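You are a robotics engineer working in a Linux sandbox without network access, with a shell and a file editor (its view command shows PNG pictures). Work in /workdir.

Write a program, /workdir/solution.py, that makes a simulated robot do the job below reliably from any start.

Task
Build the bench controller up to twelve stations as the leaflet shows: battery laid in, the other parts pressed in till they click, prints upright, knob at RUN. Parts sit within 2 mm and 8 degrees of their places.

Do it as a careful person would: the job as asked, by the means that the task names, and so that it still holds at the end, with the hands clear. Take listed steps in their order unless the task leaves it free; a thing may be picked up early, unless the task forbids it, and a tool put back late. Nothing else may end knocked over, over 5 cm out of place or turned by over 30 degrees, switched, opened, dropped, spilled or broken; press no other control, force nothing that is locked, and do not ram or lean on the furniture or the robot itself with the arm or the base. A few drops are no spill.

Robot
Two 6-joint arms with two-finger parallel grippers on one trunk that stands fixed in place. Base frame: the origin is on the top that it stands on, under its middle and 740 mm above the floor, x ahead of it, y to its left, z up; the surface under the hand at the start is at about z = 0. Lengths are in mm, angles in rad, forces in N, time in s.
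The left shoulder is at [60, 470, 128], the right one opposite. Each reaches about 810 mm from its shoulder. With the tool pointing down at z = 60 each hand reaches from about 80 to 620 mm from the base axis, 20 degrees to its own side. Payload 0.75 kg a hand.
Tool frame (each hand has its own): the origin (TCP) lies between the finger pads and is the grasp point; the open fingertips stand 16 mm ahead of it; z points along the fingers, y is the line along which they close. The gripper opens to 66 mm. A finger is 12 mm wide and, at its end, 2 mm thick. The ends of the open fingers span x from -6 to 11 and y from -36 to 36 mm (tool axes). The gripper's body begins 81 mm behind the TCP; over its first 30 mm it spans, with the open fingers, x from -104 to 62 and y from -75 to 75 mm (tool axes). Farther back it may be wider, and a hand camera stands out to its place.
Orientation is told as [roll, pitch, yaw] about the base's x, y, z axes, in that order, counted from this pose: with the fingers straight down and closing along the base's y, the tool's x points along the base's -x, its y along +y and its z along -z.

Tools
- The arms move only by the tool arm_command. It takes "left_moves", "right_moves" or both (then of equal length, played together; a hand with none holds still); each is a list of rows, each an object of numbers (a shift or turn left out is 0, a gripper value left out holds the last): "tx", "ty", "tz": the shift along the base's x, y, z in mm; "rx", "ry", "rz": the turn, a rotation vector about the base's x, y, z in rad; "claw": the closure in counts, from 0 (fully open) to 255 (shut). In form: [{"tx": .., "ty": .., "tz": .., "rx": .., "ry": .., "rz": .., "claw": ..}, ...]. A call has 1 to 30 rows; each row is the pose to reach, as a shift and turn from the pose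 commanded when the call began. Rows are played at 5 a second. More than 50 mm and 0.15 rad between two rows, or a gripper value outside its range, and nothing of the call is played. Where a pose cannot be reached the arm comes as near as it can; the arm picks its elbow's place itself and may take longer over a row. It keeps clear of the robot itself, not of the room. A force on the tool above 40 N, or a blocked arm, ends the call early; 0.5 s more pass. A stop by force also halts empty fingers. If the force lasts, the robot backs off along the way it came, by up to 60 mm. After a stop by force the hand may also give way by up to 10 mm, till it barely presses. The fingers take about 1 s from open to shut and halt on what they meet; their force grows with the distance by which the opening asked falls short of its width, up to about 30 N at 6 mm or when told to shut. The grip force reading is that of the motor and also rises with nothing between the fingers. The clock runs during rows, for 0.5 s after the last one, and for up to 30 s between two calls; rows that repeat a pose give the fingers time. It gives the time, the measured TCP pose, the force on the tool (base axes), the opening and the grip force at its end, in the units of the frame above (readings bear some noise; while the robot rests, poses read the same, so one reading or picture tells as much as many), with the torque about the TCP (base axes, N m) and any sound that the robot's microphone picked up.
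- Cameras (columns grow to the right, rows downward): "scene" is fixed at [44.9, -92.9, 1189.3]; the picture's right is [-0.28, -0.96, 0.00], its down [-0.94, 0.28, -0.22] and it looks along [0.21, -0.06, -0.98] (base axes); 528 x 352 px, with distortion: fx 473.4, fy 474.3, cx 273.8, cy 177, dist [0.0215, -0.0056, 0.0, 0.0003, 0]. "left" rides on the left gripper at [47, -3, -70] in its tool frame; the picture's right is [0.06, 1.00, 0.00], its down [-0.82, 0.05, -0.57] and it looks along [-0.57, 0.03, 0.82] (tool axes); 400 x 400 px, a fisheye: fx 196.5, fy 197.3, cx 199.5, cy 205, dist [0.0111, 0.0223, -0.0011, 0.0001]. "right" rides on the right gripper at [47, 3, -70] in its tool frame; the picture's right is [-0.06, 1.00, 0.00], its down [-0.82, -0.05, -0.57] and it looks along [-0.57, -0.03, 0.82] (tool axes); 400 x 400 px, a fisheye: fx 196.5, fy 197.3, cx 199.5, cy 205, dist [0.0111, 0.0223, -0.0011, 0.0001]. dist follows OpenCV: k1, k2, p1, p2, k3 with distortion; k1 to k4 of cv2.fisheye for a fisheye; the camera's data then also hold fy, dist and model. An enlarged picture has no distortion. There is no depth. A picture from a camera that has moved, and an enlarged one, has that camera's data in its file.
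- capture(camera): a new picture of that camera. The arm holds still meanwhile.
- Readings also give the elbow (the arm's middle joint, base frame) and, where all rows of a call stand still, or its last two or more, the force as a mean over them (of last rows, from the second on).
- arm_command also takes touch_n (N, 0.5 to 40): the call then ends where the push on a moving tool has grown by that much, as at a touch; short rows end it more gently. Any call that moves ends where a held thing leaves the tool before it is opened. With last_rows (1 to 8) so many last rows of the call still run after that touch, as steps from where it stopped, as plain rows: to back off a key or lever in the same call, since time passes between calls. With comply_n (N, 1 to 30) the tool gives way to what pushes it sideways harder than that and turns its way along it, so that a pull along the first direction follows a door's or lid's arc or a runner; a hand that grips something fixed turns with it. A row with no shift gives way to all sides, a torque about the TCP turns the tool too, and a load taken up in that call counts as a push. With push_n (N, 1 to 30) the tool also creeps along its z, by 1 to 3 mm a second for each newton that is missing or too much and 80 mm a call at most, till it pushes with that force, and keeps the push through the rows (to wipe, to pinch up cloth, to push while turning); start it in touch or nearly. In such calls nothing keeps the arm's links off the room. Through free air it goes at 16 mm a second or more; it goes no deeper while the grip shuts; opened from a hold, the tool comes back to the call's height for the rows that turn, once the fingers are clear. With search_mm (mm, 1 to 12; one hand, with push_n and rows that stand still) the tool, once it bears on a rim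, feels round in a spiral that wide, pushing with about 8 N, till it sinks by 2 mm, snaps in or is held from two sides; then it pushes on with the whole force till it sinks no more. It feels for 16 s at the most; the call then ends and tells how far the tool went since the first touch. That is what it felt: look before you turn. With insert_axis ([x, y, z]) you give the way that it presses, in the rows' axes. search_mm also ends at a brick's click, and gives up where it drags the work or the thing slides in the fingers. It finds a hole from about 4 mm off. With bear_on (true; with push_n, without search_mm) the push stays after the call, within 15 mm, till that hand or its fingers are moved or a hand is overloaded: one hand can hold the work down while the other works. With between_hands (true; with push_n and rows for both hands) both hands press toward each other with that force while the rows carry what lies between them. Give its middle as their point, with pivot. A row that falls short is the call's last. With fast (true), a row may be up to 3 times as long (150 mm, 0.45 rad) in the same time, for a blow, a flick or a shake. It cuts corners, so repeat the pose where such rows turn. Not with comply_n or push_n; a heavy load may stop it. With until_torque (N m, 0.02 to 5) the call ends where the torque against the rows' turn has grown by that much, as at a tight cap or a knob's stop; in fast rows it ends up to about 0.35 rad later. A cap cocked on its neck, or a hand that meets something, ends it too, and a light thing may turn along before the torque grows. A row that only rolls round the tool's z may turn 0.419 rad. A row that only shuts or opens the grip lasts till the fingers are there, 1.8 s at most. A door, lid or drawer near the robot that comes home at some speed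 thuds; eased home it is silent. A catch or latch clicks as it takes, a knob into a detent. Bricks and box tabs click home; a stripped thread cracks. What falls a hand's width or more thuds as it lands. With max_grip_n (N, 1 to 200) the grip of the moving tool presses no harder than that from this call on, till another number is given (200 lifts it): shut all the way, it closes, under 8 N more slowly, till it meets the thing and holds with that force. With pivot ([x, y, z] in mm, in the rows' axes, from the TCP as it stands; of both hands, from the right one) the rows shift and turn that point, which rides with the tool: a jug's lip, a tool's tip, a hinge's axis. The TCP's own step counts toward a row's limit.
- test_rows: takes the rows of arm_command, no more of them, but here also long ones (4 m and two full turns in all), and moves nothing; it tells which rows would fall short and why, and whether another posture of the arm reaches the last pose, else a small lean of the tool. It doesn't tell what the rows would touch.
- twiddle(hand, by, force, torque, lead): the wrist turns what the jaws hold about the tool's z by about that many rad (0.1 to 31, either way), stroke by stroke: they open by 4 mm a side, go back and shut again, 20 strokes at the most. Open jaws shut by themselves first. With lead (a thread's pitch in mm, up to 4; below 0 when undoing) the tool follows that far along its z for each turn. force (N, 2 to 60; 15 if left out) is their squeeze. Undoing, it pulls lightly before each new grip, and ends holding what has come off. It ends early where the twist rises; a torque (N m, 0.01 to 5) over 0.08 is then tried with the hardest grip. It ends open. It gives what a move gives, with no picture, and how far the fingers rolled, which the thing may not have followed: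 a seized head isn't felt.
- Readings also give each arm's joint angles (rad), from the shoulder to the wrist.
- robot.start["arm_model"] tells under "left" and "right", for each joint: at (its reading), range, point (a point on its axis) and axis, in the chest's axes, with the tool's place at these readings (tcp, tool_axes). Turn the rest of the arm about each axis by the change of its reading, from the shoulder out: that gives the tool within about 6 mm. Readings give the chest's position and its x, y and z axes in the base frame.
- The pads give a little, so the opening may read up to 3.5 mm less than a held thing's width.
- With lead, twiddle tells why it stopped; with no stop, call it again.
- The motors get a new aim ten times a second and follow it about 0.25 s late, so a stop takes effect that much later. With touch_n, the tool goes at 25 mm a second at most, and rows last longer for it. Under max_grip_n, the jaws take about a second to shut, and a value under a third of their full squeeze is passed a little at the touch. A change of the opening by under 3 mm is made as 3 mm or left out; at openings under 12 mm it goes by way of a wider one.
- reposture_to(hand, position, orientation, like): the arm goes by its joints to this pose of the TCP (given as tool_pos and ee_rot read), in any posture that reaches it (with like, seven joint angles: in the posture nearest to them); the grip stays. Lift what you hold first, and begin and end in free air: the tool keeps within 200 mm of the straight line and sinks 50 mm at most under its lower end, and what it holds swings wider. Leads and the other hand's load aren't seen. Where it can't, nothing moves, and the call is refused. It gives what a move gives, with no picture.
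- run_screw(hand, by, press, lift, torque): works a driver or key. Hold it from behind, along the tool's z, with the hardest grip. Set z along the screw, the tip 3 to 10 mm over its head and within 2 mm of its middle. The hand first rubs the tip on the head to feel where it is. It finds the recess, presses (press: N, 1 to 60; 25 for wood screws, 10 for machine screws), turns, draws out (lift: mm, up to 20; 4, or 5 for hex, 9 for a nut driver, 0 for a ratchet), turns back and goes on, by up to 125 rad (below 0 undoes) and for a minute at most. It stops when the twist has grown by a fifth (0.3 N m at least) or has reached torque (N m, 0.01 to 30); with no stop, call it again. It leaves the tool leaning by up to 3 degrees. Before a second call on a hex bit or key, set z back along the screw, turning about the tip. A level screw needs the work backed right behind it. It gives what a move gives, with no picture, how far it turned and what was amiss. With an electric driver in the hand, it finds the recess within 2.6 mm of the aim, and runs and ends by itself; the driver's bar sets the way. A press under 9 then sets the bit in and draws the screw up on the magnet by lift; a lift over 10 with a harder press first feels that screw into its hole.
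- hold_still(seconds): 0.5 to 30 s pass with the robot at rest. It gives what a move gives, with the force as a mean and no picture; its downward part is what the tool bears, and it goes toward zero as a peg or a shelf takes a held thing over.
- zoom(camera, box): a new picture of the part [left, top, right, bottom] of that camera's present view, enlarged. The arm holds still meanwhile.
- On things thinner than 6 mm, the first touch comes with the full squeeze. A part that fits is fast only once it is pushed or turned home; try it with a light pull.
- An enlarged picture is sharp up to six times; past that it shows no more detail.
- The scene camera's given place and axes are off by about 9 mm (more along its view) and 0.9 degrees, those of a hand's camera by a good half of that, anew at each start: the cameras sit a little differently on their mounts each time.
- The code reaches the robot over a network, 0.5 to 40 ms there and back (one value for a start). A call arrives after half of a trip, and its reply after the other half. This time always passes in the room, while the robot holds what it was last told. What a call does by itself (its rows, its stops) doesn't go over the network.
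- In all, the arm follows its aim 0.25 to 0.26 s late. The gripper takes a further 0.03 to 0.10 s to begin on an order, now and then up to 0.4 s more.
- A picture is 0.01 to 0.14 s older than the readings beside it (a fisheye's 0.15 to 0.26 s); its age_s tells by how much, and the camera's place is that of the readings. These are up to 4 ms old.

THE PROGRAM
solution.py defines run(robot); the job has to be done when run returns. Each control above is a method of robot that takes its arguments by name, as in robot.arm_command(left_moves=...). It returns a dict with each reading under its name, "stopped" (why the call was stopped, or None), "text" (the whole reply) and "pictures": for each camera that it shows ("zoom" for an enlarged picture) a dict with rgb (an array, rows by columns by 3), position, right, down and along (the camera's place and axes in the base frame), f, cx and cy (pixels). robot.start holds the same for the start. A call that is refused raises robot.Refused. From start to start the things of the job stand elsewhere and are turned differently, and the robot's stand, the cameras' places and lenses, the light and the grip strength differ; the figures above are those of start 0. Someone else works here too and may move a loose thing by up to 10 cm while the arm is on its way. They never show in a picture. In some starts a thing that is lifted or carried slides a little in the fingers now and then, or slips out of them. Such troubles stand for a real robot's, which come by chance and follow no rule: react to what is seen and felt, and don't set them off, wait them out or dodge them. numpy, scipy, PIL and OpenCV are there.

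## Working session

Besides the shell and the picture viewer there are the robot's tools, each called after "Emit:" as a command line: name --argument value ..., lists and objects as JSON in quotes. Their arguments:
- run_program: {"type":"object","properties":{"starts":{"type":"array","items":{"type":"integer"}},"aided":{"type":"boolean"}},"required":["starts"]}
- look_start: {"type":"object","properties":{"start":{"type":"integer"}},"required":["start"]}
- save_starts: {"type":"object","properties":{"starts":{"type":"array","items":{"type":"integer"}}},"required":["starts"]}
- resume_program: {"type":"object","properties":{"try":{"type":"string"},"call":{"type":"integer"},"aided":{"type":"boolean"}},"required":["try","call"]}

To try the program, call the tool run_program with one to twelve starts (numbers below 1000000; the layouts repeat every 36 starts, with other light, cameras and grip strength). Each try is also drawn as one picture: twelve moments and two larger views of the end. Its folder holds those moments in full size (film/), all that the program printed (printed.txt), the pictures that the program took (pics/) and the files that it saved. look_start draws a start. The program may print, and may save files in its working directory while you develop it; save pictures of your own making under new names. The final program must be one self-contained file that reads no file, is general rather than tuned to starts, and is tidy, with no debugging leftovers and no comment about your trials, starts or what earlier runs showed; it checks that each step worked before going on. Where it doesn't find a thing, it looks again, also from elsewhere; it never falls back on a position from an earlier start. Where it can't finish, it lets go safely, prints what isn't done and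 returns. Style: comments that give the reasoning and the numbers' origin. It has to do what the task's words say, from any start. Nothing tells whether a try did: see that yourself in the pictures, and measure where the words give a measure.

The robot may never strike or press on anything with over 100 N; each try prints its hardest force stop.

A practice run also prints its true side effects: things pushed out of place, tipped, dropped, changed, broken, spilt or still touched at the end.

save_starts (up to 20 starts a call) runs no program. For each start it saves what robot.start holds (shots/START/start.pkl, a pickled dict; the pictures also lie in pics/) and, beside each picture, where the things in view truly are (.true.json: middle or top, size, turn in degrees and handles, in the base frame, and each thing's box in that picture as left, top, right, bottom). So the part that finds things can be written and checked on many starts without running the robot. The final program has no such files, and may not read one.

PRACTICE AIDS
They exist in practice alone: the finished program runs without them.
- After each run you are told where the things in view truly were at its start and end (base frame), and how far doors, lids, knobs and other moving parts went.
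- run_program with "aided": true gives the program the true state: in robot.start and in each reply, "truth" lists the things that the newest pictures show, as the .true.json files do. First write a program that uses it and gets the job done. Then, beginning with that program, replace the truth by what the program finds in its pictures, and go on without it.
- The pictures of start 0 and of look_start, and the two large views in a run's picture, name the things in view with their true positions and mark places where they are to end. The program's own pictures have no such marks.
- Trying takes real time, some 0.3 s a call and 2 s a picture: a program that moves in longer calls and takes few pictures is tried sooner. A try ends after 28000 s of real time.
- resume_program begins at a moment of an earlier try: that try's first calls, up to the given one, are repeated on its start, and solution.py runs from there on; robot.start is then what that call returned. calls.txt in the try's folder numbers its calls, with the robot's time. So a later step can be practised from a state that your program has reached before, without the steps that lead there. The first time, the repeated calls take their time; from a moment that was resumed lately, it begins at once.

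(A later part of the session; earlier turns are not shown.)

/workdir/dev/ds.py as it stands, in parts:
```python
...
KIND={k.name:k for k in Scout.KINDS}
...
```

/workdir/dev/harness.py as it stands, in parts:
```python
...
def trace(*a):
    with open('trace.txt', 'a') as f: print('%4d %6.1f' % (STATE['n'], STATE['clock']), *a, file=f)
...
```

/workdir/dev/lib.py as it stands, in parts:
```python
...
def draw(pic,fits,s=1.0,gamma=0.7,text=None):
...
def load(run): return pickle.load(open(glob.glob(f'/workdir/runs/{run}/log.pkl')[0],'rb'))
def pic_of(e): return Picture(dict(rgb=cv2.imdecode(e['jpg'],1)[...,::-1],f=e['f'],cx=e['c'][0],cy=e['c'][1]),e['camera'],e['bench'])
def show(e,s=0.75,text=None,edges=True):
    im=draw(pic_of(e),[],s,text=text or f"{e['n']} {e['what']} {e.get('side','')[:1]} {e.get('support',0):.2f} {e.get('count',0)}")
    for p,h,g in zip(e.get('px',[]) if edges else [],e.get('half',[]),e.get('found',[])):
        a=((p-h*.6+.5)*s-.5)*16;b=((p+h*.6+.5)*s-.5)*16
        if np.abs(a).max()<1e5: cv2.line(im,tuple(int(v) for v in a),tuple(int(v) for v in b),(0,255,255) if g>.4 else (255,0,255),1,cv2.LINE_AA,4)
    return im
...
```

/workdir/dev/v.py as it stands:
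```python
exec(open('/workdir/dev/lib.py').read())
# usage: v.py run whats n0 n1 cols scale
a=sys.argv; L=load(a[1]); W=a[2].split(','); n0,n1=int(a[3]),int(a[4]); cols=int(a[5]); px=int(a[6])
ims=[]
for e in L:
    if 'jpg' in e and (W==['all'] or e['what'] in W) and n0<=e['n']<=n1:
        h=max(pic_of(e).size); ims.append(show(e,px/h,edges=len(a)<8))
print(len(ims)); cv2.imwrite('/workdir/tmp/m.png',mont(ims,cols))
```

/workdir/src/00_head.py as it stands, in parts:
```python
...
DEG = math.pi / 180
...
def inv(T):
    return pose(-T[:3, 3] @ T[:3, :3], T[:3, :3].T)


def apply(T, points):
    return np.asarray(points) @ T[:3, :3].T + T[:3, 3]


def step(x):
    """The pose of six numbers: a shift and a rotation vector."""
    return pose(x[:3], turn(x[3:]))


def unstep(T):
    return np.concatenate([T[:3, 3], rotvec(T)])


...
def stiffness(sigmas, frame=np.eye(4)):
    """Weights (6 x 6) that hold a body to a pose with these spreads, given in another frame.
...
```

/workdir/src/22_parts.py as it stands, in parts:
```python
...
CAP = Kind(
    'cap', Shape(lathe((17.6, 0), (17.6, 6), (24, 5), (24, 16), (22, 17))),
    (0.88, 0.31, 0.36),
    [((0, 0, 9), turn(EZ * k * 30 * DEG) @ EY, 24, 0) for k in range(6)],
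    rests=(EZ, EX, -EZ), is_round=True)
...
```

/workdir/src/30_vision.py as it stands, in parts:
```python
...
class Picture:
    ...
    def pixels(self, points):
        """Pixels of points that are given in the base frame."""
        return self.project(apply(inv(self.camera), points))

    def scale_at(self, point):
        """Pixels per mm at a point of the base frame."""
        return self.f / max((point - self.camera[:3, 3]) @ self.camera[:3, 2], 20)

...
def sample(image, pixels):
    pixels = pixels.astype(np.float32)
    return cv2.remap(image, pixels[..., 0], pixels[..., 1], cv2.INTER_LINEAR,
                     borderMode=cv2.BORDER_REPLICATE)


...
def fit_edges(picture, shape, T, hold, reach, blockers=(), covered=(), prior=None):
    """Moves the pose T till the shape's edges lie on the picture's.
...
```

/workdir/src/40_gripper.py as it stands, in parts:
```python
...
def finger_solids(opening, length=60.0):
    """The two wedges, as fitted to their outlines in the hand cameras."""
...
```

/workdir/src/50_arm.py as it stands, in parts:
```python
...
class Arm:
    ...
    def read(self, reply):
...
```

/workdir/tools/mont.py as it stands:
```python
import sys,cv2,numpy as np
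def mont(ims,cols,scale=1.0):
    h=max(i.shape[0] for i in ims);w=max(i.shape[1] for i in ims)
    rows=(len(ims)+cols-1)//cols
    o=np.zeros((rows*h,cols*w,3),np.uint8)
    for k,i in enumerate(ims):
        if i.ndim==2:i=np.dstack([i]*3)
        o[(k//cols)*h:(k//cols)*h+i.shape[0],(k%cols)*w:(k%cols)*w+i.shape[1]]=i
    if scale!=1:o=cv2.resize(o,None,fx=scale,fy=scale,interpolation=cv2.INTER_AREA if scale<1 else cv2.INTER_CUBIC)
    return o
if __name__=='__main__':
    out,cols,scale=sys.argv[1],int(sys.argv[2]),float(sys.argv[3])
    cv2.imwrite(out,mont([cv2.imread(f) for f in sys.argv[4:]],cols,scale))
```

View /workdir/tmp/m.png

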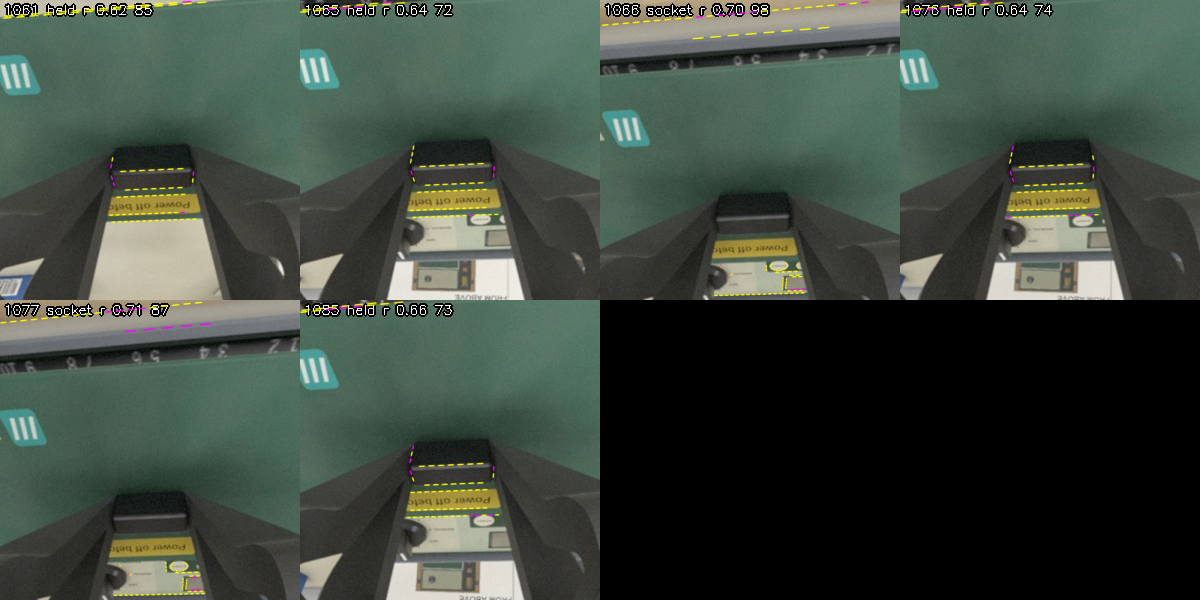

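```bash
cd /workdir && cat > dev/st.py <<'EOF'
import glob,re,sys,numpy as np,collections
np.set_printoptions(precision=1,suppress=True,linewidth=200)
V=lambda l:np.array(re.search(r'\[(.*?)\]',l)[1].split(),float)
S=collections.defaultdict(list)
for f in sorted(g for p in sys.argv[1:] for g in glob.glob('runs/%s/trace.txt'%p)):
    for l in open(f):
        w=l.split()
        if len(w)<3: continue
        if w[2]=='CARRY': k=w[3];key=k+' w'+re.search(r' w (\S+)',l)[1];first=True
        if w[2]=='held':
            S['held1' if first else 'held2',key if first else ''].append(np.r_[V(l),10*float(w[3])]);first=False
        if w[2]=='socket': S['socket',k].append(np.r_[V(l)[:3],10*float(w[3])])
        if w[2]=='near': S['near',''].append(V(l))
        if w[2]=='put': S['put',''].append(V(l))
        if w[2]=='press': last=np.r_[V(l)[:3],float(w[3]),float(w[-1][:-1])]
        if w[2]=='DONE': S['last',k].append(last);S['done',k].append(np.r_[V(l)[:3],10*float(re.search(r' (\S+) \[',l)[1])])
for k in sorted(S): a=np.array(S[k]);print(*k,len(a),np.median(a,0),'sd',a.std(0))
EOF
python dev/st.py '015*'; grep -A45 -m1 "CARRY terminal 2" runs/015_start16/trace.txt | cut -c1-250 | grep -v -E " (pre|held) "
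```

```text
done battery 2 [-0.2 -0.7  1.5  7.6] sd [0.5 0.2 1.2 0.5]
done bay 20 [-0.6  0.2  0.7  6.6] sd [0.6 0.3 0.6 0.3]
done cap 4 [-0.4  0.3 -0.8  7.9] sd [0.3 0.3 0.3 0.8]
done common 2 [ 0.1  0.  -0.9  7.2] sd [0.2 0.2 0.5 0.1]
done cover 1 [0.  0.2 0.3 7.2] sd [0. 0. 0. 0.]
done fuse 2 [-1.   0.1 -0.9  7.1] sd [0.1 0.3 0.  0. ]
done knob 2 [ 0.   0.3 -0.3  7.8] sd [0.1 0.1 0.  0.1]
done sensor 2 [0.1 0.2 0.2 8.2] sd [0.1 0.1 0.2 0. ]
done terminal 12 [ 0.2 -0.1 -0.5  7.1] sd [0.3 0.2 1.1 0.7]
held1 battery w26 4 [ 0.3 -0.2 -0.1 -0.2  0.7  0.1  6.7] sd [0.9 0.  0.8 0.1 1.1 0.2 0.3]
held1 bay w22 2 [ 0.   0.  -0.4 -0.3  0.2 -0.5  7.8] sd [0.1 0.1 0.  0.8 0.2 0.5 0.1]
held1 bay w44 10 [-0.1  0.2 -0.2  0.1 -0.3 -0.1  7.3] sd [0.6 0.2 0.6 0.8 1.  0.4 0.9]
held1 bay w6 38 [ 0.1  0.2 -0.2  0.  -0.5  0.2  7.9] sd [1.  0.3 1.1 0.4 4.5 0.3 0.2]
held1 cap w24 4 [-0.6  0.1  0.2  0.1  0.3  0.   8.5] sd [1.8 0.1 2.4 0.2 2.2 0.3 0.5]
held1 common w16 2 [-0.7 -0.2  0.8 -0.3  0.8 -0.3  6.6] sd [0.2 0.2 0.3 0.  0.7 0.7 0.5]
held1 cover w12 1 [-1.4 -0.5 -0.6  0.6  0.5 -0.1  6.7] sd [0. 0. 0. 0. 0. 0. 0.]
held1 cover w33.5 1 [-0.2  0.  -2.9 -0.3  1.6  0.   6.2] sd [0. 0. 0. 0. 0. 0. 0.]
held1 fuse w30 6 [-0.9 -0.1 -1.  -0.5  0.4 -0.1  8.1] sd [0.6 0.2 0.7 0.4 2.5 0.2 0.6]
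held1 knob w10.4 2 [ 0.2 -0.2 -0.2  0.1 -0.1 -0.7  8.1] sd [0.1 0.1 0.1 0.4 0.1 0.2 0.1]
held1 sensor w16 2 [-0.2 -0.1  0.  -0.8  1.4  0.   8.2] sd [0.2 0.1 1.2 0.2 0.1 0.2 0.2]
held1 terminal w16 14 [-0.3 -0.2 -0.2  0.1 -0.4  0.1  7.5] sd [0.5 0.1 0.5 0.5 2.3 0.5 0.6]
held1 terminal w20 1 [ 0.  -0.4 -1.1  2.4 -0.7 -0.1  6.5] sd [0. 0. 0. 0. 0. 0. 0.]
held2  133 [0.  0.  0.  0.  0.  0.  7.1] sd [0.5 0.1 1.  0.4 4.7 0.3 1.2]
last battery 2 [-0.1 -0.4  1.1  6.   7.5] sd [0.1 0.4 0.2 6.  3.6]
last bay 20 [ 0.   0.   0.4 18.  21.5] sd [0.3 0.4 0.3 5.7 3.9]
last cap 4 [-0.2  0.3 -0.6 30.  22.4] sd [0.4 0.6 0.5 2.6 2.3]
last common 2 [-0.2  0.3 -0.4 12.  12.9] sd [0.2 0.4 0.4 0.  0.1]
last cover 1 [-2.5  0.1  0.7 12.  17.4] sd [0. 0. 0. 0. 0.]
last fuse 2 [-0.1  0.2 -0.2 15.  18.1] sd [0.4 0.1 0.1 3.  1.6]
last knob 2 [ 0.1  0.1  0.7 33.  28.2] sd [0.1 0.2 0.7 9.  2.8]
last sensor 2 [ 0.2 -0.4  0.1 27.  22.1] sd [0.1 0.3 0.1 9.  0.9]
last terminal 12 [ 0.6  0.  -0.2 12.  15.2] sd [0.7 0.3 0.9 7.1 7.7]
near  61 [-0.1  0.  10.5  0.   0.   0. ] sd [0.5 0.4 1.4 0.1 0.2 0.2]
put  40 [ 0.3  0.4  0.9  0.  -0.1  0. ] sd [1.  1.  1.7 0.3 0.2 0.3]
socket battery 2 [ 0.2  0.2 -0.4  8.3] sd [0.  0.1 0.1 0.1]
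socket bay 26 [0.1 0.  0.1 8.3] sd [0.2 0.1 0.2 0.5]
socket cap 4 [ 0.1 -0.2 -0.1  8.1] sd [0.  0.1 0.1 0.4]
socket common 2 [ 0.  -0.3 -0.1  8. ] sd [0.1 0.4 0.1 0.1]
socket cover 4 [ 0.1  0.8 -0.2  7. ] sd [0.1 0.4 0.1 3.2]
socket fuse 2 [ 0.2 -0.2  0.   8.6] sd [0.  0.1 0.1 0.2]
socket knob 2 [ 0.3 -0.4 -0.1  7.5] sd [0.2 0.3 0.1 0.2]
socket sensor 3 [ 0.2 -0.2 -0.2  7.4] sd [0.  0.  0.1 0.3]
socket terminal 17 [ 0.1  0.1 -0.1  8. ] sd [0.4 0.2 0.1 1.1]
 638  783.6 CARRY terminal 2 right w 16 [ 131.8 -345.3    9.3] -> [ 277.2 -149.    58. ] tilts [13, 13] cost 3.7 lead 26
 644  791.7 SETBACK terminal 2 the green block needed a second look
 644  791.7 CARRY terminal 2 right w 16 [ 132.4 -345.9    8.8] -> [ 277.2 -149.    58. ] tilts [13, 13] cost 3.6 lead 94
 651  800.6    > right hand out of reach, approached as far as the arm can: row 3 (row 3: the arm would meet the robot's body; short by 6.0 mm and 0.0 rad)
 651  800.6 SETBACK terminal 2 the right arm fell short: out of reach
 652  802.3 CARRY terminal 2 right w 16 [ 132.5 -345.     9. ] -> [ 277.2 -149.    58. ] tilts [13, 13] cost 3.8 lead 124
 657  810.7    > right hand out of reach, approached as far as the arm can: row 3 (row 3: the arm would meet the robot's body; short by 4.0 mm and 0.0 rad)
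 657  810.7 SETBACK terminal 2 the right arm fell short: out of reach
 657  810.7 CARRY terminal 2 right w 16 [ 133.2 -345.4    9.5] -> [ 277.2 -149.    58. ] tilts [26, 26] cost 5.0 lead 126
 666  825.0 shut 14.9 28.2 [0.1 0.  0.4]
 675  837.3 socket 0.84 107 [ 0.1 -0.   0.  -0.   0.   0. ]
 678  840.6 near [ 0.4  0.4  9.8 -0.2 -0.2 -0.3]
 679  842.1 press 0 [-2.   0.4  5.2  0.2  0.6  0.3] [-4.1, -8.7, 15.6]
 680  842.8 press 6 [-2.   0.3  5.1  0.1  0.8  0. ] [-2.2, -5.6, 21.8]
 681  843.5 press 12 [-2.1  0.3  5.2 -0.1  0.9 -0.1] [-0.6, -3.6, 24.3]
 686  846.4 socket 0.84 102 [ 0.2  0.1 -0.2 -0.1 -0.   0. ]
 688  848.3 near [-0.5 -0.5 10.1 -0.  -0.4  0.3]
 689  849.8 press 0 [-2.2  2.4  5.2  0.4  0.6  0.2] [-1.1, -3.7, 12.2]
 690  850.5 press 6 [-2.2  2.3  5.2  0.5  0.8  0.3] [0.7, -2.1, 17.1]
 691  851.2 press 12 [-2.2  2.3  5.3  0.5  0.8  0.3] [2.7, 1.8, 19.5]
 696  854.1 socket 0.86 108 [ 0.3  0.3  0.  -0.  -0.  -0. ]
 698  856.2 near [ 0.  -0.7  9.8 -0.2  0.1  0.4]
 699  857.7 press 0 [-0.1  0.7  3.3 -0.   0.2 -0. ] [-3.7, -8.5, 16.6]
 700  858.5 press 6 [-0.6  0.6  3.2  0.1  0.5  0. ] [-3.6, -4.2, 22.5]
 701  859.4 press 12 [-0.7  0.5  3.   0.1  0.6 -0. ] [-0.5, -0.6, 24.3]
 702  860.1 press 18 [-0.6  0.4  3.1  0.2  0.5  0.2] [0.0, -1.4, 26.8]
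 703  860.8 press 24 [-0.7  0.3  3.1  0.2  0.5  0.3] [3.5, 5.1, 26.4]
 704  861.5 press 30 [-0.5  0.1  2.9  0.3  0.4  0.4] [5.6, 6.4, 31.1]
 705  862.2 SETBACK terminal 2 the green block did not go home
 708  865.0 stopover [ 100. -105.    0.]
 713  873.9 put [-0.6 -0.  -1.1 -0.3 -0.  -0.1] 1.6
 717  877.6 CARRY terminal 2 right w 16 [  98.5 -104.1    9. ] -> [ 277.2 -149.    58. ] tilts [0, 0] cost 1.7 lead 23
 717  877.6 SETBACK terminal 2 no clear way for the right arm
 717  877.6 CARRY terminal 2 right w 16 [  98.5 -104.1    9. ] -> [ 277.2 -149.    58. ] tilts [0, 0] cost 1.8 lead 23
 725  886.1 shut 14.9 27.4 [0.1 0.  0.5]
 728  888.8 SETBACK terminal 2 no clear way for the right arm
```

```bash
cd /workdir && awk '$1>=660 && $1<=750' runs/015_start16/trace.txt | grep -E " (pre|held|DONE|stopover|CARRY) " | cut -c1-120; python dev/v.py 015_start16 held,socket,pre 660 708 5 240
```

```text
 664  822.3 pre 0.65 [ 0.1  0.  -0.3  0.   0.  -0.3]
 669  827.7 held 0.72 14.9 [-0.7 -0.2 -0.1  0.7 -5.7 -0.6]
 674  837.3 held 0.60 14.9 [ 0.4  0.1 -1.4  0.6 -0.8 -0.3]
 685  846.4 held 0.62 14.9 [-0.1 -0.3  1.2  1.4  2.4  0. ]
 695  854.1 held 0.71 14.9 [-0.6 -0.3  1.2  1.3 -1.2  0.8]
 708  865.0 held 0.68 15.1 [ 0.2 -0.2 -0.4 -0.8 -2.2  0.1]
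 708  865.0 stopover [ 100. -105.    0.]
 712  872.0 held 0.75 15.1 [-0.1  0.1  0.3 -1.   0.7  0.4]
 717  877.6 CARRY terminal 2 right w 16 [  98.5 -104.1    9. ] -> [ 277.2 -149.    58. ] tilts [0, 0] cost 1.7 lead 23
 717  877.6 CARRY terminal 2 right w 16 [  98.5 -104.1    9. ] -> [ 277.2 -149.    58. ] tilts [0, 0] cost 1.8 lead 23
 723  883.4 pre 0.75 [ 0.1  0.2 -0.   0.1 -0.   0.4]
 728  888.8 held 0.80 14.9 [ 0.3 -0.2 -0.4  0.5 -1.3 -0.3]
 729  888.8 held 0.79 14.9 [-0.  -0.   0.1  0.1  0.   0.1]
 729  888.8 stopover [145.   0.   0.]
 732  892.3 held 0.79 14.9 [-0.2  0.   0.5 -0.2  1.2 -0.1]
 737  897.9 CARRY terminal 2 right w 16 [147.1   2.    8. ] -> [ 277.2 -149.    58. ] tilts [13, 13] cost 2.4 lead 33
 744  907.6 pre 0.77 [-0.2 -0.  -0.2 -0.  -0.2  0. ]
 749  913.5 held 0.74 14.9 [-0.7 -0.5 -1.1 -0.1 -1.3  1. ]
9
```

View /workdir/tmp/m.png

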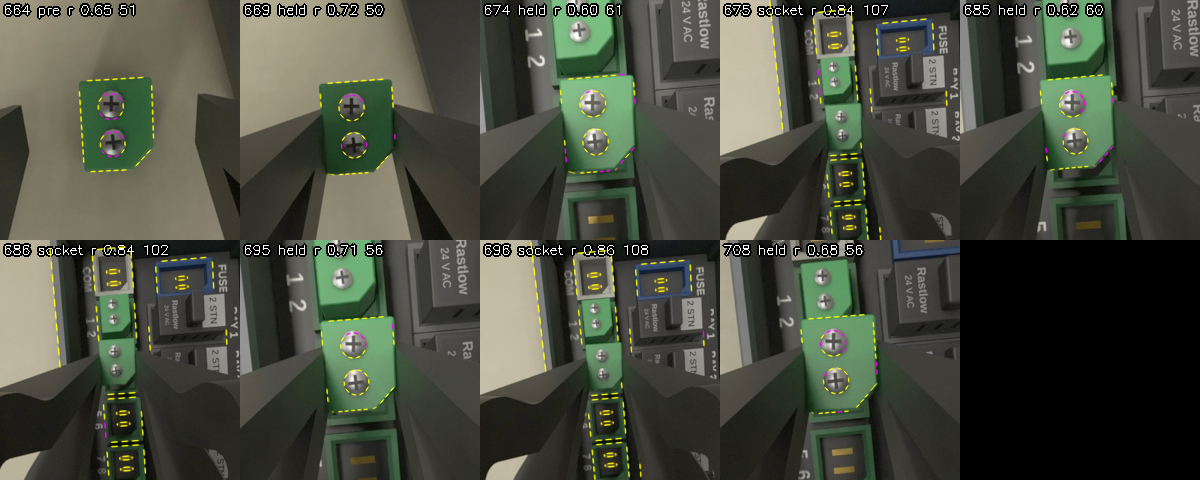

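```bash
cd /workdir && for s in 0 16 10 15; do echo == $s; grep " held " runs/015_start$s/trace.txt | tr -d '[]' | awk '($6^2>2.5||$8^2>5||$10^2>16||$4<0.5)' ; done; awk '$1>=285 && $1<=345' runs/015_start10/trace.txt | cut -c1-170 | grep -v " pre "| head -40
```

```text
== 0
 192  221.1 held 0.76 42.9  0.8  0.1  0.9 -0.9  7.7  0.1
 241  290.1 held 0.47 5.9 -0.4  0.1 -0.9 -0.2  1.9 -0.5
 297  364.1 held 0.47 5.9 -0.4  0.1 -0.8 -0.5  2.1 -0.8
 368  469.9 held 0.49 5.9 -0.4  0.1 -0.9 -0.2  2.2 -0.6
 419  536.0 held 0.48 5.9 -0.4  0.1 -0.7  0.   2.  -0.6
 507  683.5 held 0.47 5.9 -0.3  0.1 -0.9 -0.   2.  -0.8
 556  748.2 held 0.48 5.9 -0.5  0.1 -0.7 -0.2  2.  -0.6
 700  921.4 held 0.77 14.8  1.  -0.3 -1.  -1.2  4.9  0.4
 755 1009.0 held 0.68 14.8  1.3  0.1 -3.1 -0.2 -1.4  0.3
1061 1366.6 held 0.62 32.9 -0.2  0.  -2.9 -0.3  1.6  0. 
== 16
 285  321.4 held 0.82 5.9 -1.2  0.1 -2.9 -0.3 -1.8  0.2
 301  338.5 held 0.48 5.9  0.1  0.  -0.3 -0.7  0.3 -0. 
 325  366.4 held 0.85 5.7  4.7  0.6  4.9  0.9 26.4  0.4
 329  373.3 held 0.85 5.7 -0.3 -0.1  0.6 -0.7  7.  -0.3
 404  474.6 held 0.51 5.9 -0.1 -0.   4.7 -0.6 -0.5 -0.1
 453  538.0 held 0.53 5.9 -0.   0.1  3.8 -0.1 -0.2 -0.2
 669  827.7 held 0.72 14.9 -0.7 -0.2 -0.1  0.7 -5.7 -0.6
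 889 1074.5 held 0.82 28.9  1.8  0.   2.1 -1.   0.6 -1. 
 906 1098.3 held 0.79 28.9 -0.8 -0.4 -1.1 -0.6 -6.1 -0.1
 907 1098.3 held 0.78 28.9  0.7  0.1  0.4 -0.4  6.7 -0.1
 910 1101.2 held 0.68 28.9 -1.6  0.2  1.4  0.4 -5.3  0.5
1140 1380.7 held 0.76 21.9 -4.5 -0.2  5.7  0.3 -4.7 -0.7
1144 1386.0 held 0.84 21.9  0.9  0.  -1.1 -0.3  4.8 -0.3
1173 1422.6 held 0.61 10.0 -1.3 -0.  -1.1 -0.1 -4.4  0.1
1205 1456.6 held 0.70 11.1  0.   0.1  3.3 -0.4 -0.6 -0. 
== 10
 345  350.6 held 0.90 5.8 -0.1  0.1 -1.  -0.   4.4  0.3
 380  387.0 held 0.80 5.8  -1.3  -0.   -4.3   0.  -37.    0.3
 440  477.4 held 0.73 42.8  0.5  0.  -0.  -0.2  4.2  0.1
 466  521.9 held 0.49 5.8 -0.6  0.2 -0.6 -0.3  2.4  0.2
 497  561.2 held 0.71 42.8  0.2  0.5  2.3 -1.4  6.2 -0.5
 555  662.8 held 0.76 42.9 -0.   0.2  1.5 -0.1  4.7 -0.2
== 15
 408  402.3 held 0.47 5.8 -0.4 -0.1 -0.6 -0.2  1.5 -0.9
 492  500.7 held 0.81 5.8 -2.3  0.2  0.8 -1.8  7.9 -1.1
 496  509.3 held 0.85 5.8  1.8  0.5 -0.1  1.4 -9.7  0.6
 528  552.2 held 0.49 5.8 -0.2  0.1 -0.8  0.1  1.3 -0.3
 579  621.0 held 0.50 5.8  0.7  0.  -1.  -0.5 16.9 -0.7
 590  630.0 held 0.44 5.8  -1.2  -0.   -1.1  -1.4 -27.    0.3
 604  641.7 held 0.50 5.8  0.3 -0.2 -0.3 -1.4  4.6  1.6
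 287  286.7 CARRY bay 1 left w 6 [146.6 150.6  16.1] -> [323.4 -19.1  46.1] tilts [0, 0] cost 1.4 lead 129
 296  296.4 shut 5.8 33.0 [-0.4 -0.  -0.1]
 299  299.2 held 0.72 5.8 [-0.6 -0.3 -1.5  0.1  1.4  0. ]
 304  308.4 held 0.61 5.8 [-0.1  0.   0.   0.2  0.8  0.4]
 305  308.4 socket 0.87 184 [-0.2  0.   0.3 -0.  -0.  -0. ]
 314  315.2 near [-2.5 -0.3  7.6 -0.1  0.1 -0. ]
 315  316.6 press 0 [-0.   0.6  4.6  0.2 -0.3 -0.1] [-2.7, 4.3, 2.3]
 316  317.3 press 6 [ 0.3 -0.1  1.2  0.  -0.3 -0.2] [-2.4, 2.6, 8.2]
 317  318.0 press 12 [ 0.4 -0.2  1.   0.  -0.3 -0.2] [1.0, -2.6, 14.9]
 318  318.7    > heard: snap
 318  318.7 press 18 [-0.2 -0.2 -0.2  0.  -0.2 -0.1] [4.6, -8.6, 21.3]
 323  323.5 DONE bay 1 snap 0.63 [ 0.9  0.   0.8  0.1 -0.9  0.2]
 323  323.5 CARRY bay 2 left w 6 [322.8 142.8  11. ] -> [145. 150.   0.] tilts [51, 39] cost 7.4 lead 92
 332  340.4 shut 5.8 33.1 [ 1.6  0.  -0.2]
 335  343.2 held 0.78 5.8 [-0.5  0.3  0.9  0.4 -0.7  0.6]
 335  343.2 SETBACK bay 2 no clear way for the left arm
 336  343.2 held 0.78 5.8 [ 0.   0.   0.3 -0.  -0.6  0.1]
 336  343.2 stopover [ 85. 150.   0.]
 336  343.2 SETBACK bay 2 no clear way for the left arm
 337  343.2 held 0.82 5.8 [ 0.   0.1 -0.2  0.2  0.2  0.1]
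 337  343.2 stopover [ 85. 150.   0.]
 337  343.2 SETBACK bay 2 no clear way for the left arm
 338  343.2 held 0.80 5.8 [-0.   0.   0.   0.1  0.   0.1]
 338  343.2 stopover [145. 150.   0.]
 338  343.2 SETBACK bay 2 no clear way for the left arm
 339  343.2 held 0.80 5.8 [ 0.   0.1 -0.1  0.3  0.1  0.1]
 339  343.2 stopover [265. 225.   0.]
 339  343.2 SETBACK bay 2 no clear way for the left arm
 340  343.2 held 0.81 5.8 [ 0.  -0.   0.2  0.1 -0.3  0.1]
 340  343.2 stopover [265. 225.   0.]
 340  343.2 SETBACK bay 2 no clear way for the left arm
 341  343.2 held 0.80 5.8 [-0.   0.  -0.2 -0.   0.3 -0. ]
 341  343.2 stopover [265. 225.   0.]
 345  350.6 held 0.90 5.8 [-0.1  0.1 -1.  -0.   4.4  0.3]
```

```bash
cd /workdir && cat > dev/w.py <<'EOF'
exec(open('/workdir/dev/lib.py').read())
# usage: w.py cols px run:n,n,n run:n ...
a=sys.argv;ims=[]
for s in a[3:]:
    r,ns=s.split(':');L=load(r)
    for n in ns.split(','):
        for e in L:
            if 'jpg' in e and e['n']==abs(int(n)): ims.append(show(e,int(a[2])/max(pic_of(e).size),edges=int(n)>0));break
cv2.imwrite('/workdir/tmp/m.png',mont(ims,int(a[1])))
EOF
python dev/w.py 6 210 015_start0:241,755 015_start16:325,404,906,1140,1205 015_start10:380 015_start15:492,579,590,604
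```

```text
(no output)
```

View /workdir/tmp/m.png

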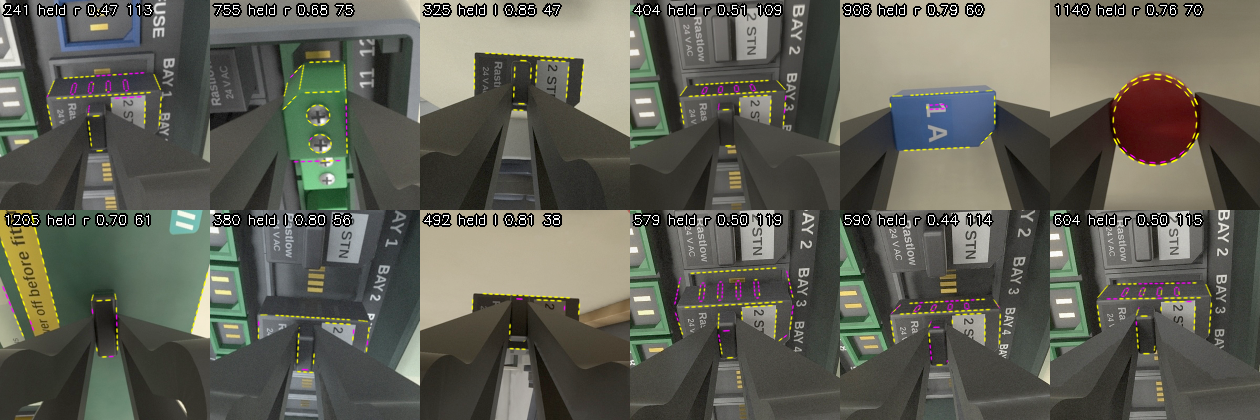

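```bash
cd /workdir && cat > dev/t6.py <<'EOF'
exec(open('/workdir/dev/ds.py').read())
import collections
S=collections.defaultdict(list)
def tight(e,g,k,sl=np.eye(4)):
    p=pic_of(e);bl=[(s,e['G']) for s in finger_solids(e['opening'],75)];T=e['G']@sl@inv(g)
    return fit_edges(p,k.shape,T,stiffness([1,.4,.01,1e-4,1e-4,.02],inv(g)),1.5*p.scale_at(T[:3,3]),bl),T
def ratio(f0,f1):
    w=np.zeros((2,len(f0.edges.shape.length)))
    w[0,f0.edges.index]=f0.found;w[1,f1.edges.index]=f1.found
    s=np.zeros(w.shape[1]);s[f0.edges.index]=f0.edges.normal[:,1]**2
    return (s*w.min(0)).sum()/(s*w[0]).sum()
for s in (0,16,10,15):
    L=load('015_start%d'%s);ref=None
    for e in L:
        if e['what'] in('pre','check'): ref=None
        if e['what']!='held': continue
        k=KIND[e['name']]
        if ref is None:
            ref,T=tight(e,e['grasp'],k);g=inv(ref.T)@e['G'];key=(k.name[:6],round(e['opening']))
            S['first',key].append(np.r_[unstep(inv(e['G'])@ref.T@e['grasp'])[[0,1,5]]/[1,1,DEG],ref.support]);continue
        f,T=tight(e,g,k);d=unstep(inv(e['G'])@f.T@g)[[0,1,5]]/[1,1,DEG];r=ratio(ref,f)
        S['later',key].append(np.r_[d,r])
        if abs(d[0])>.4 or r<.6: print(s,e['n'],key,d,round(r,2))
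        for nm,sl in (('z2',(0,0,2,0,0,0)),('p8',(0,0,0,0,.14,0)),('p20',(0,0,0,0,-.35,0))):
            f,T=tight(e,g,k,step(sl))
            S[nm,key].append([f.count==0 or abs((inv(e['G'])@(f.T-T))[0,3])>.5 or ratio(ref,f)<.5])
for k in sorted(S):
    a=np.array(S[k])
    if a.shape[1]>1: print(*k,len(a),a.mean(0),a.std(0),a[:,-1].min().round(2),'' if k[0]=='first' else [np.mean(S[n,k[1]]).round(1).item() for n in('z2','p8','p20')])
EOF
python dev/t6.py
```

```text
0 241 ('module', 6) [ 0.16  0.11 -0.25] 0.49
0 297 ('module', 6) [0.07 0.32 1.15] 0.44
0 507 ('module', 6) [ 0.14  0.17 -0.01] 0.58
0 1065 ('cover', 33) [-0.98 -0.23  1.66] 0.6
0 1076 ('cover', 33) [-0.7  -0.3   1.07] 0.63
0 1085 ('cover', 33) [-1.58 -0.23  2.36] 0.53
0 1095 ('cover', 33) [-2.07 -0.3   2.84] 0.44
0 1096 ('cover', 33) [-2.09 -0.29  3.11] 0.46
0 1097 ('cover', 33) [-2.09 -0.25  2.94] 0.45
0 1098 ('cover', 33) [-2.13 -0.31  3.05] 0.45
0 1099 ('cover', 33) [-2.16 -0.23  3.08] 0.44
0 1100 ('cover', 33) [-2.22 -0.3   3.36] 0.45
0 1101 ('cover', 33) [-2.07 -0.32  3.  ] 0.48
0 1102 ('cover', 33) [-2.05 -0.37  3.05] 0.45
0 1103 ('cover', 33) [-2.13 -0.34  3.04] 0.48
0 1104 ('cover', 33) [-2.13 -0.32  3.06] 0.45
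0 1105 ('cover', 33) [-2.12 -0.33  3.04] 0.44
0 1106 ('cover', 33) [-2.11 -0.3   3.21] 0.43
0 1107 ('cover', 33) [-2.1  -0.33  3.12] 0.45
0 1108 ('cover', 33) [-2.12 -0.21  3.11] 0.44
0 1109 ('cover', 33) [-2.16 -0.21  3.15] 0.45
16 290 ('module', 6) [-0.45 -0.24  0.27] 0.67
16 301 ('module', 6) [-0.46 -0.24  0.05] 0.78
16 329 ('module', 6) [-0.75  0.33 -0.75] 0.56
16 404 ('module', 6) [ 0.67  0.05 -0.41] 0.6
16 453 ('module', 6) [ 0.51 -0.36 -0.54] 0.68
16 674 ('green ', 15) [ 0.5   0.23 -1.24] 0.74
16 695 ('green ', 15) [ 0.48  0.2  -0.86] 0.57
16 708 ('green ', 15) [ 0.48 -0.49  1.54] 0.67
16 889 ('fuse c', 29) [ 0.48 -0.15  0.55] 0.33
16 1144 ('cap', 22) [0.63 0.08 0.33] 0.65
16 1173 ('knob', 10) [-1.79  0.    0.15] 0.74
16 1205 ('cover', 11) [0.41 0.9  1.07] 0.46
10 380 ('module', 6) [0.02 0.18 0.9 ] 0.33
10 382 ('module', 6) [0.02 0.08 1.25] 0.27
10 386 ('module', 6) [-0.32 -0.06  0.9 ] 0.15
15 408 ('module', 6) [-0.31 -0.19 -2.32] 0.45
15 528 ('module', 6) [0.   0.1  0.98] 0.55
15 579 ('module', 6) [0.25 0.18 1.93] 0.42
15 590 ('module', 6) [-0.58 -0.4  -0.84] 0.52
15 604 ('module', 6) [-0.46 -0.04  0.47] 0.41
first ('batter', 25) 4 [ 0.39 -0.1  -0.    0.61] [0.93 0.13 0.23 0.1 ] 0.45 
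first ('cap', 22) 4 [-0.49  0.03  0.2   0.72] [0.23 0.05 0.14 0.19] 0.38 
first ('cover', 11) 1 [-1.06 -0.72 -0.4   0.54] [0. 0. 0. 0.] 0.54 
first ('cover', 33) 1 [-0.34 -0.44  0.28  0.4 ] [0. 0. 0. 0.] 0.4 
first ('fuse c', 29) 6 [-0.82 -0.13 -0.4   0.68] [0.68 0.3  0.25 0.06] 0.57 
first ('green ', 15) 14 [-0.37 -0.3   0.14  0.67] [0.42 0.16 0.78 0.06] 0.56 
first ('green ', 20) 1 [-0.5  -0.18 -0.2   0.51] [0. 0. 0. 0.] 0.51 
first ('knob', 10) 2 [ 0.09 -0.19 -0.53  0.8 ] [0.01 0.09 0.33 0.02] 0.78 
first ('module', 6) 38 [-0.03  0.05  0.11  0.73] [0.63 0.34 0.37 0.09] 0.3 
first ('module', 21) 2 [-0.25 -0.03 -0.58  0.77] [0.15 0.07 0.39 0.01] 0.75 
first ('module', 43) 10 [-0.11  0.15 -0.11  0.68] [0.48 0.15 0.33 0.11] 0.52 
first ('sensor', 15) 2 [-0.5  -0.24 -0.02  0.67] [0.86 0.17 0.47 0.02] 0.64 
first ('white ', 15) 2 [-0.22 -0.21  0.75  0.59] [0.3  0.24 0.32 0.05] 0.55 
later ('batter', 25) 6 [ 0.06 -0.04 -0.07  0.87] [0.09 0.05 0.16 0.1 ] 0.73 [0.7, 1.0, 0.7]
later ('cap', 22) 4 [0.15 0.03 0.22 0.87] [0.28 0.04 0.2  0.13] 0.65 [1.0, 0.8, 1.0]
later ('cover', 11) 1 [0.41 0.9  1.07 0.46] [0. 0. 0. 0.] 0.46 [0.0, 1.0, 1.0]
later ('cover', 33) 18 [-1.95 -0.29  2.85  0.47] [0.41 0.05 0.57 0.05] 0.43 [1.0, 0.6, 1.0]
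later ('fuse c', 29) 7 [ 0.08 -0.    0.06  0.83] [0.17 0.07 0.36 0.22] 0.33 [0.9, 1.0, 1.0]
later ('green ', 15) 21 [ 0.1  -0.02  0.11  0.78] [0.19 0.17 0.65 0.12] 0.57 [0.8, 0.9, 1.0]
later ('green ', 20) 1 [-0.05 -0.32 -1.36  0.7 ] [0. 0. 0. 0.] 0.7 [1.0, 1.0, 1.0]
later ('knob', 10) 2 [-0.9  -0.02  0.16  0.83] [0.89 0.02 0.01 0.1 ] 0.74 [1.0, 0.5, 1.0]
later ('module', 6) 54 [-0.01  0.01  0.08  0.73] [0.23 0.14 0.58 0.2 ] 0.15 [0.6, 0.7, 0.9]
later ('module', 21) 2 [-0.   -0.01  0.01  0.94] [0.06 0.01 0.   0.02] 0.92 [1.0, 1.0, 1.0]
later ('module', 43) 12 [ 0.01 -0.    0.01  0.94] [0.03 0.03 0.16 0.03] 0.9 [0.9, 0.9, 1.0]
later ('sensor', 15) 3 [ 0.02 -0.04 -0.1   0.87] [0.06 0.02 0.67 0.01] 0.87 [1.0, 0.7, 1.0]
later ('white ', 15) 2 [-0.03  0.13 -1.34  0.89] [0.07 0.13 0.26 0.03] 0.86 [1.0, 1.0, 1.0]
```

```bash
cd /workdir && cat > dev/t6.py <<'EOF'
exec(open('/workdir/dev/ds.py').read())
import collections
S=collections.defaultdict(list);ims=[]
def sil(p,bl):
    m=np.zeros(p.rgb.shape[:2],np.uint8)
    for s,T in bl: cv2.fillConvexPoly(m,cv2.convexHull(np.clip(p.pixels(apply(T,s.corners)),-9999,9999).astype(np.int32)),1)
    return m
def det(rgb,k):
    g=np.sqrt(rgb.mean(2)+5) if k is not CAP else 20*(rgb[...,0]+5)/(rgb.sum(2)+15)
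    d=cv2.GaussianBlur(g,(0,0),1.5)-cv2.GaussianBlur(g,(0,0),3.5)
    return d/np.sqrt(cv2.GaussianBlur(d*d,(0,0),8)+.05**2)
for s in (0,16,10,15):
    L=load('015_start%d'%s);ref=None
    for e in L:
        if e['what'] in('pre','check'): ref=None
        if e['what']!='held' or (s==0 and e['n']>1096): continue
        k=KIND[e['name']];p=pic_of(e)
        if ref is None:
            ref=p;T=e['T'];key=(k.name[:6],round(e['opening']));sc=p.scale_at(e['G'][:3,3])
            m=sil(p,[(x,T) for x in k.shape.solids]);K=np.ones((11,11),np.uint8)
            m=(cv2.dilate(m,K) if k is CAP else cv2.erode(m,K))>cv2.dilate(sil(p,[(x,e['G']) for x in finger_solids(e['opening'],75)]),K)
            A=det(p.rgb,k)*m;continue
        u=np.dstack(np.meshgrid(*map(np.arange,ref.size)));B=det(sample(p.rgb,(u-ref.centre)/ref.f*p.f+p.centre),k)
        Bp=np.pad(B,24);c=cv2.matchTemplate(Bp,A.astype('f4'),cv2.TM_CCORR)/np.sqrt((A*A).sum()*(B*B*m).sum())
        _,best,_,at=cv2.minMaxLoc(c);d=(np.array(at)-24)/sc
        S[key].append(np.r_[d,best])
        if np.abs(d).max()>.25 or best<.5: print(s,e['n'],key,d,round(best,2));ims+=[draw(ref,[],150/max(ref.size),text='%d ref'%s),draw(p,[],150/max(p.size),text='%d'%e['n'])]
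for k in sorted(S): a=np.array(S[k]);print(*k,len(a),np.median(a,0),np.sort(a[:,-1])[:5])
cv2.imwrite('tmp/m.png',mont(ims[:32],8))
EOF
python dev/t6.py
```

```text
0 297 ('module', 6) [0. 0.] 0.48
0 368 ('module', 6) [0. 0.] 0.47
0 419 ('module', 6) [0. 0.] 0.44
0 507 ('module', 6) [0. 0.] 0.4
0 556 ('module', 6) [0. 0.] 0.46
0 586 ('green ', 15) [0.   0.14] 0.41
0 827 ('fuse c', 29) [ 0.   -0.34] 0.46
0 850 ('fuse c', 29) [-0.17 -0.34] 0.43
0 972 ('cap', 22) [0.14 0.41] 0.36
0 1002 ('cap', 22) [-0.27 -0.14] 0.29
0 1065 ('cover', 33) [0. 0.] 0.36
0 1076 ('cover', 33) [0.   0.34] 0.33
0 1085 ('cover', 33) [0.   0.34] 0.33
0 1095 ('cover', 33) [0.68 0.68] 0.33
0 1096 ('cover', 33) [0.68 0.68] 0.32
16 290 ('module', 6) [0. 0.] 0.29
16 301 ('module', 6) [0. 0.] 0.3
16 329 ('module', 6) [ 0.2 -0.8] 0.72
16 352 ('module', 6) [0. 0.] 0.5
16 404 ('module', 6) [-0.64 -1.71] 0.23
16 453 ('module', 6) [-0.43 -1.49] 0.26
16 535 ('module', 6) [0. 0.] 0.4
16 546 ('module', 6) [0. 0.] 0.36
16 599 ('module', 6) [0. 0.] 0.44
16 674 ('green ', 15) [0. 0.] 0.31
16 685 ('green ', 15) [0. 0.] 0.28
16 695 ('green ', 15) [0. 0.] 0.27
16 708 ('green ', 15) [-0.29 -0.44] 0.3
16 712 ('green ', 15) [-0.15 -0.44] 0.69
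16 753 ('green ', 15) [0. 0.] 0.44
16 780 ('green ', 15) [0. 0.] 0.48
16 889 ('fuse c', 29) [-3.07 -3.24] 0.28
16 963 ('white ', 15) [0. 0.] 0.41
16 1084 ('batter', 25) [0.   0.21] 0.49
16 1109 ('cap', 22) [ 0.14 -0.27] 0.34
16 1144 ('cap', 22) [ 0.   -0.44] 0.3
16 1173 ('knob', 10) [0.19 2.24] 0.56
16 1205 ('cover', 11) [ 0.   -6.37] 0.33
10 366 ('module', 6) [0. 0.] 0.38
10 380 ('module', 6) [0.   3.57] 0.3
10 382 ('module', 6) [0.   3.57] 0.31
10 386 ('module', 6) [-0.21  3.78] 0.52
10 413 ('module', 6) [0. 0.] 0.39
15 408 ('module', 6) [ 0.   -0.21] 0.42
15 496 ('module', 6) [-0.2 -0.4] 0.56
15 502 ('module', 6) [-0.2 -0.4] 0.62
15 505 ('module', 6) [-0.2 -0.4] 0.67
15 528 ('module', 6) [0. 0.] 0.44
15 579 ('module', 6) [0. 0.] 0.39
15 590 ('module', 6) [0.   0.83] 0.37
15 604 ('module', 6) [0.21 0.83] 0.37
batter 25 6 [0.   0.   0.95] [0.49 0.77 0.94 0.96 0.97]
cap 22 4 [ 0.07 -0.2   0.32] [0.29 0.3  0.34 0.36]
cover 11 1 [ 0.   -6.37  0.33] [0.33]
cover 33 5 [0.   0.34 0.33] [0.32 0.33 0.33 0.33 0.36]
fuse c 29 7 [ 0.   -0.17  0.52] [0.28 0.43 0.46 0.52 0.8 ]
green  15 21 [0.   0.   0.61] [0.27 0.28 0.3  0.31 0.41]
green  20 1 [0.   0.   0.52] [0.52]
knob 10 2 [0.09 1.12 0.62] [0.56 0.69]
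module 6 54 [0.   0.   0.57] [0.23 0.26 0.29 0.3  0.3 ]
module 21 2 [-0.1   0.    0.77] [0.76 0.77]
module 43 12 [0.   0.   0.74] [0.53 0.59 0.64 0.65 0.68]
sensor 15 3 [0.  0.  0.8] [0.8  0.8  0.81]
white  15 2 [0.   0.   0.47] [0.41 0.52]
```

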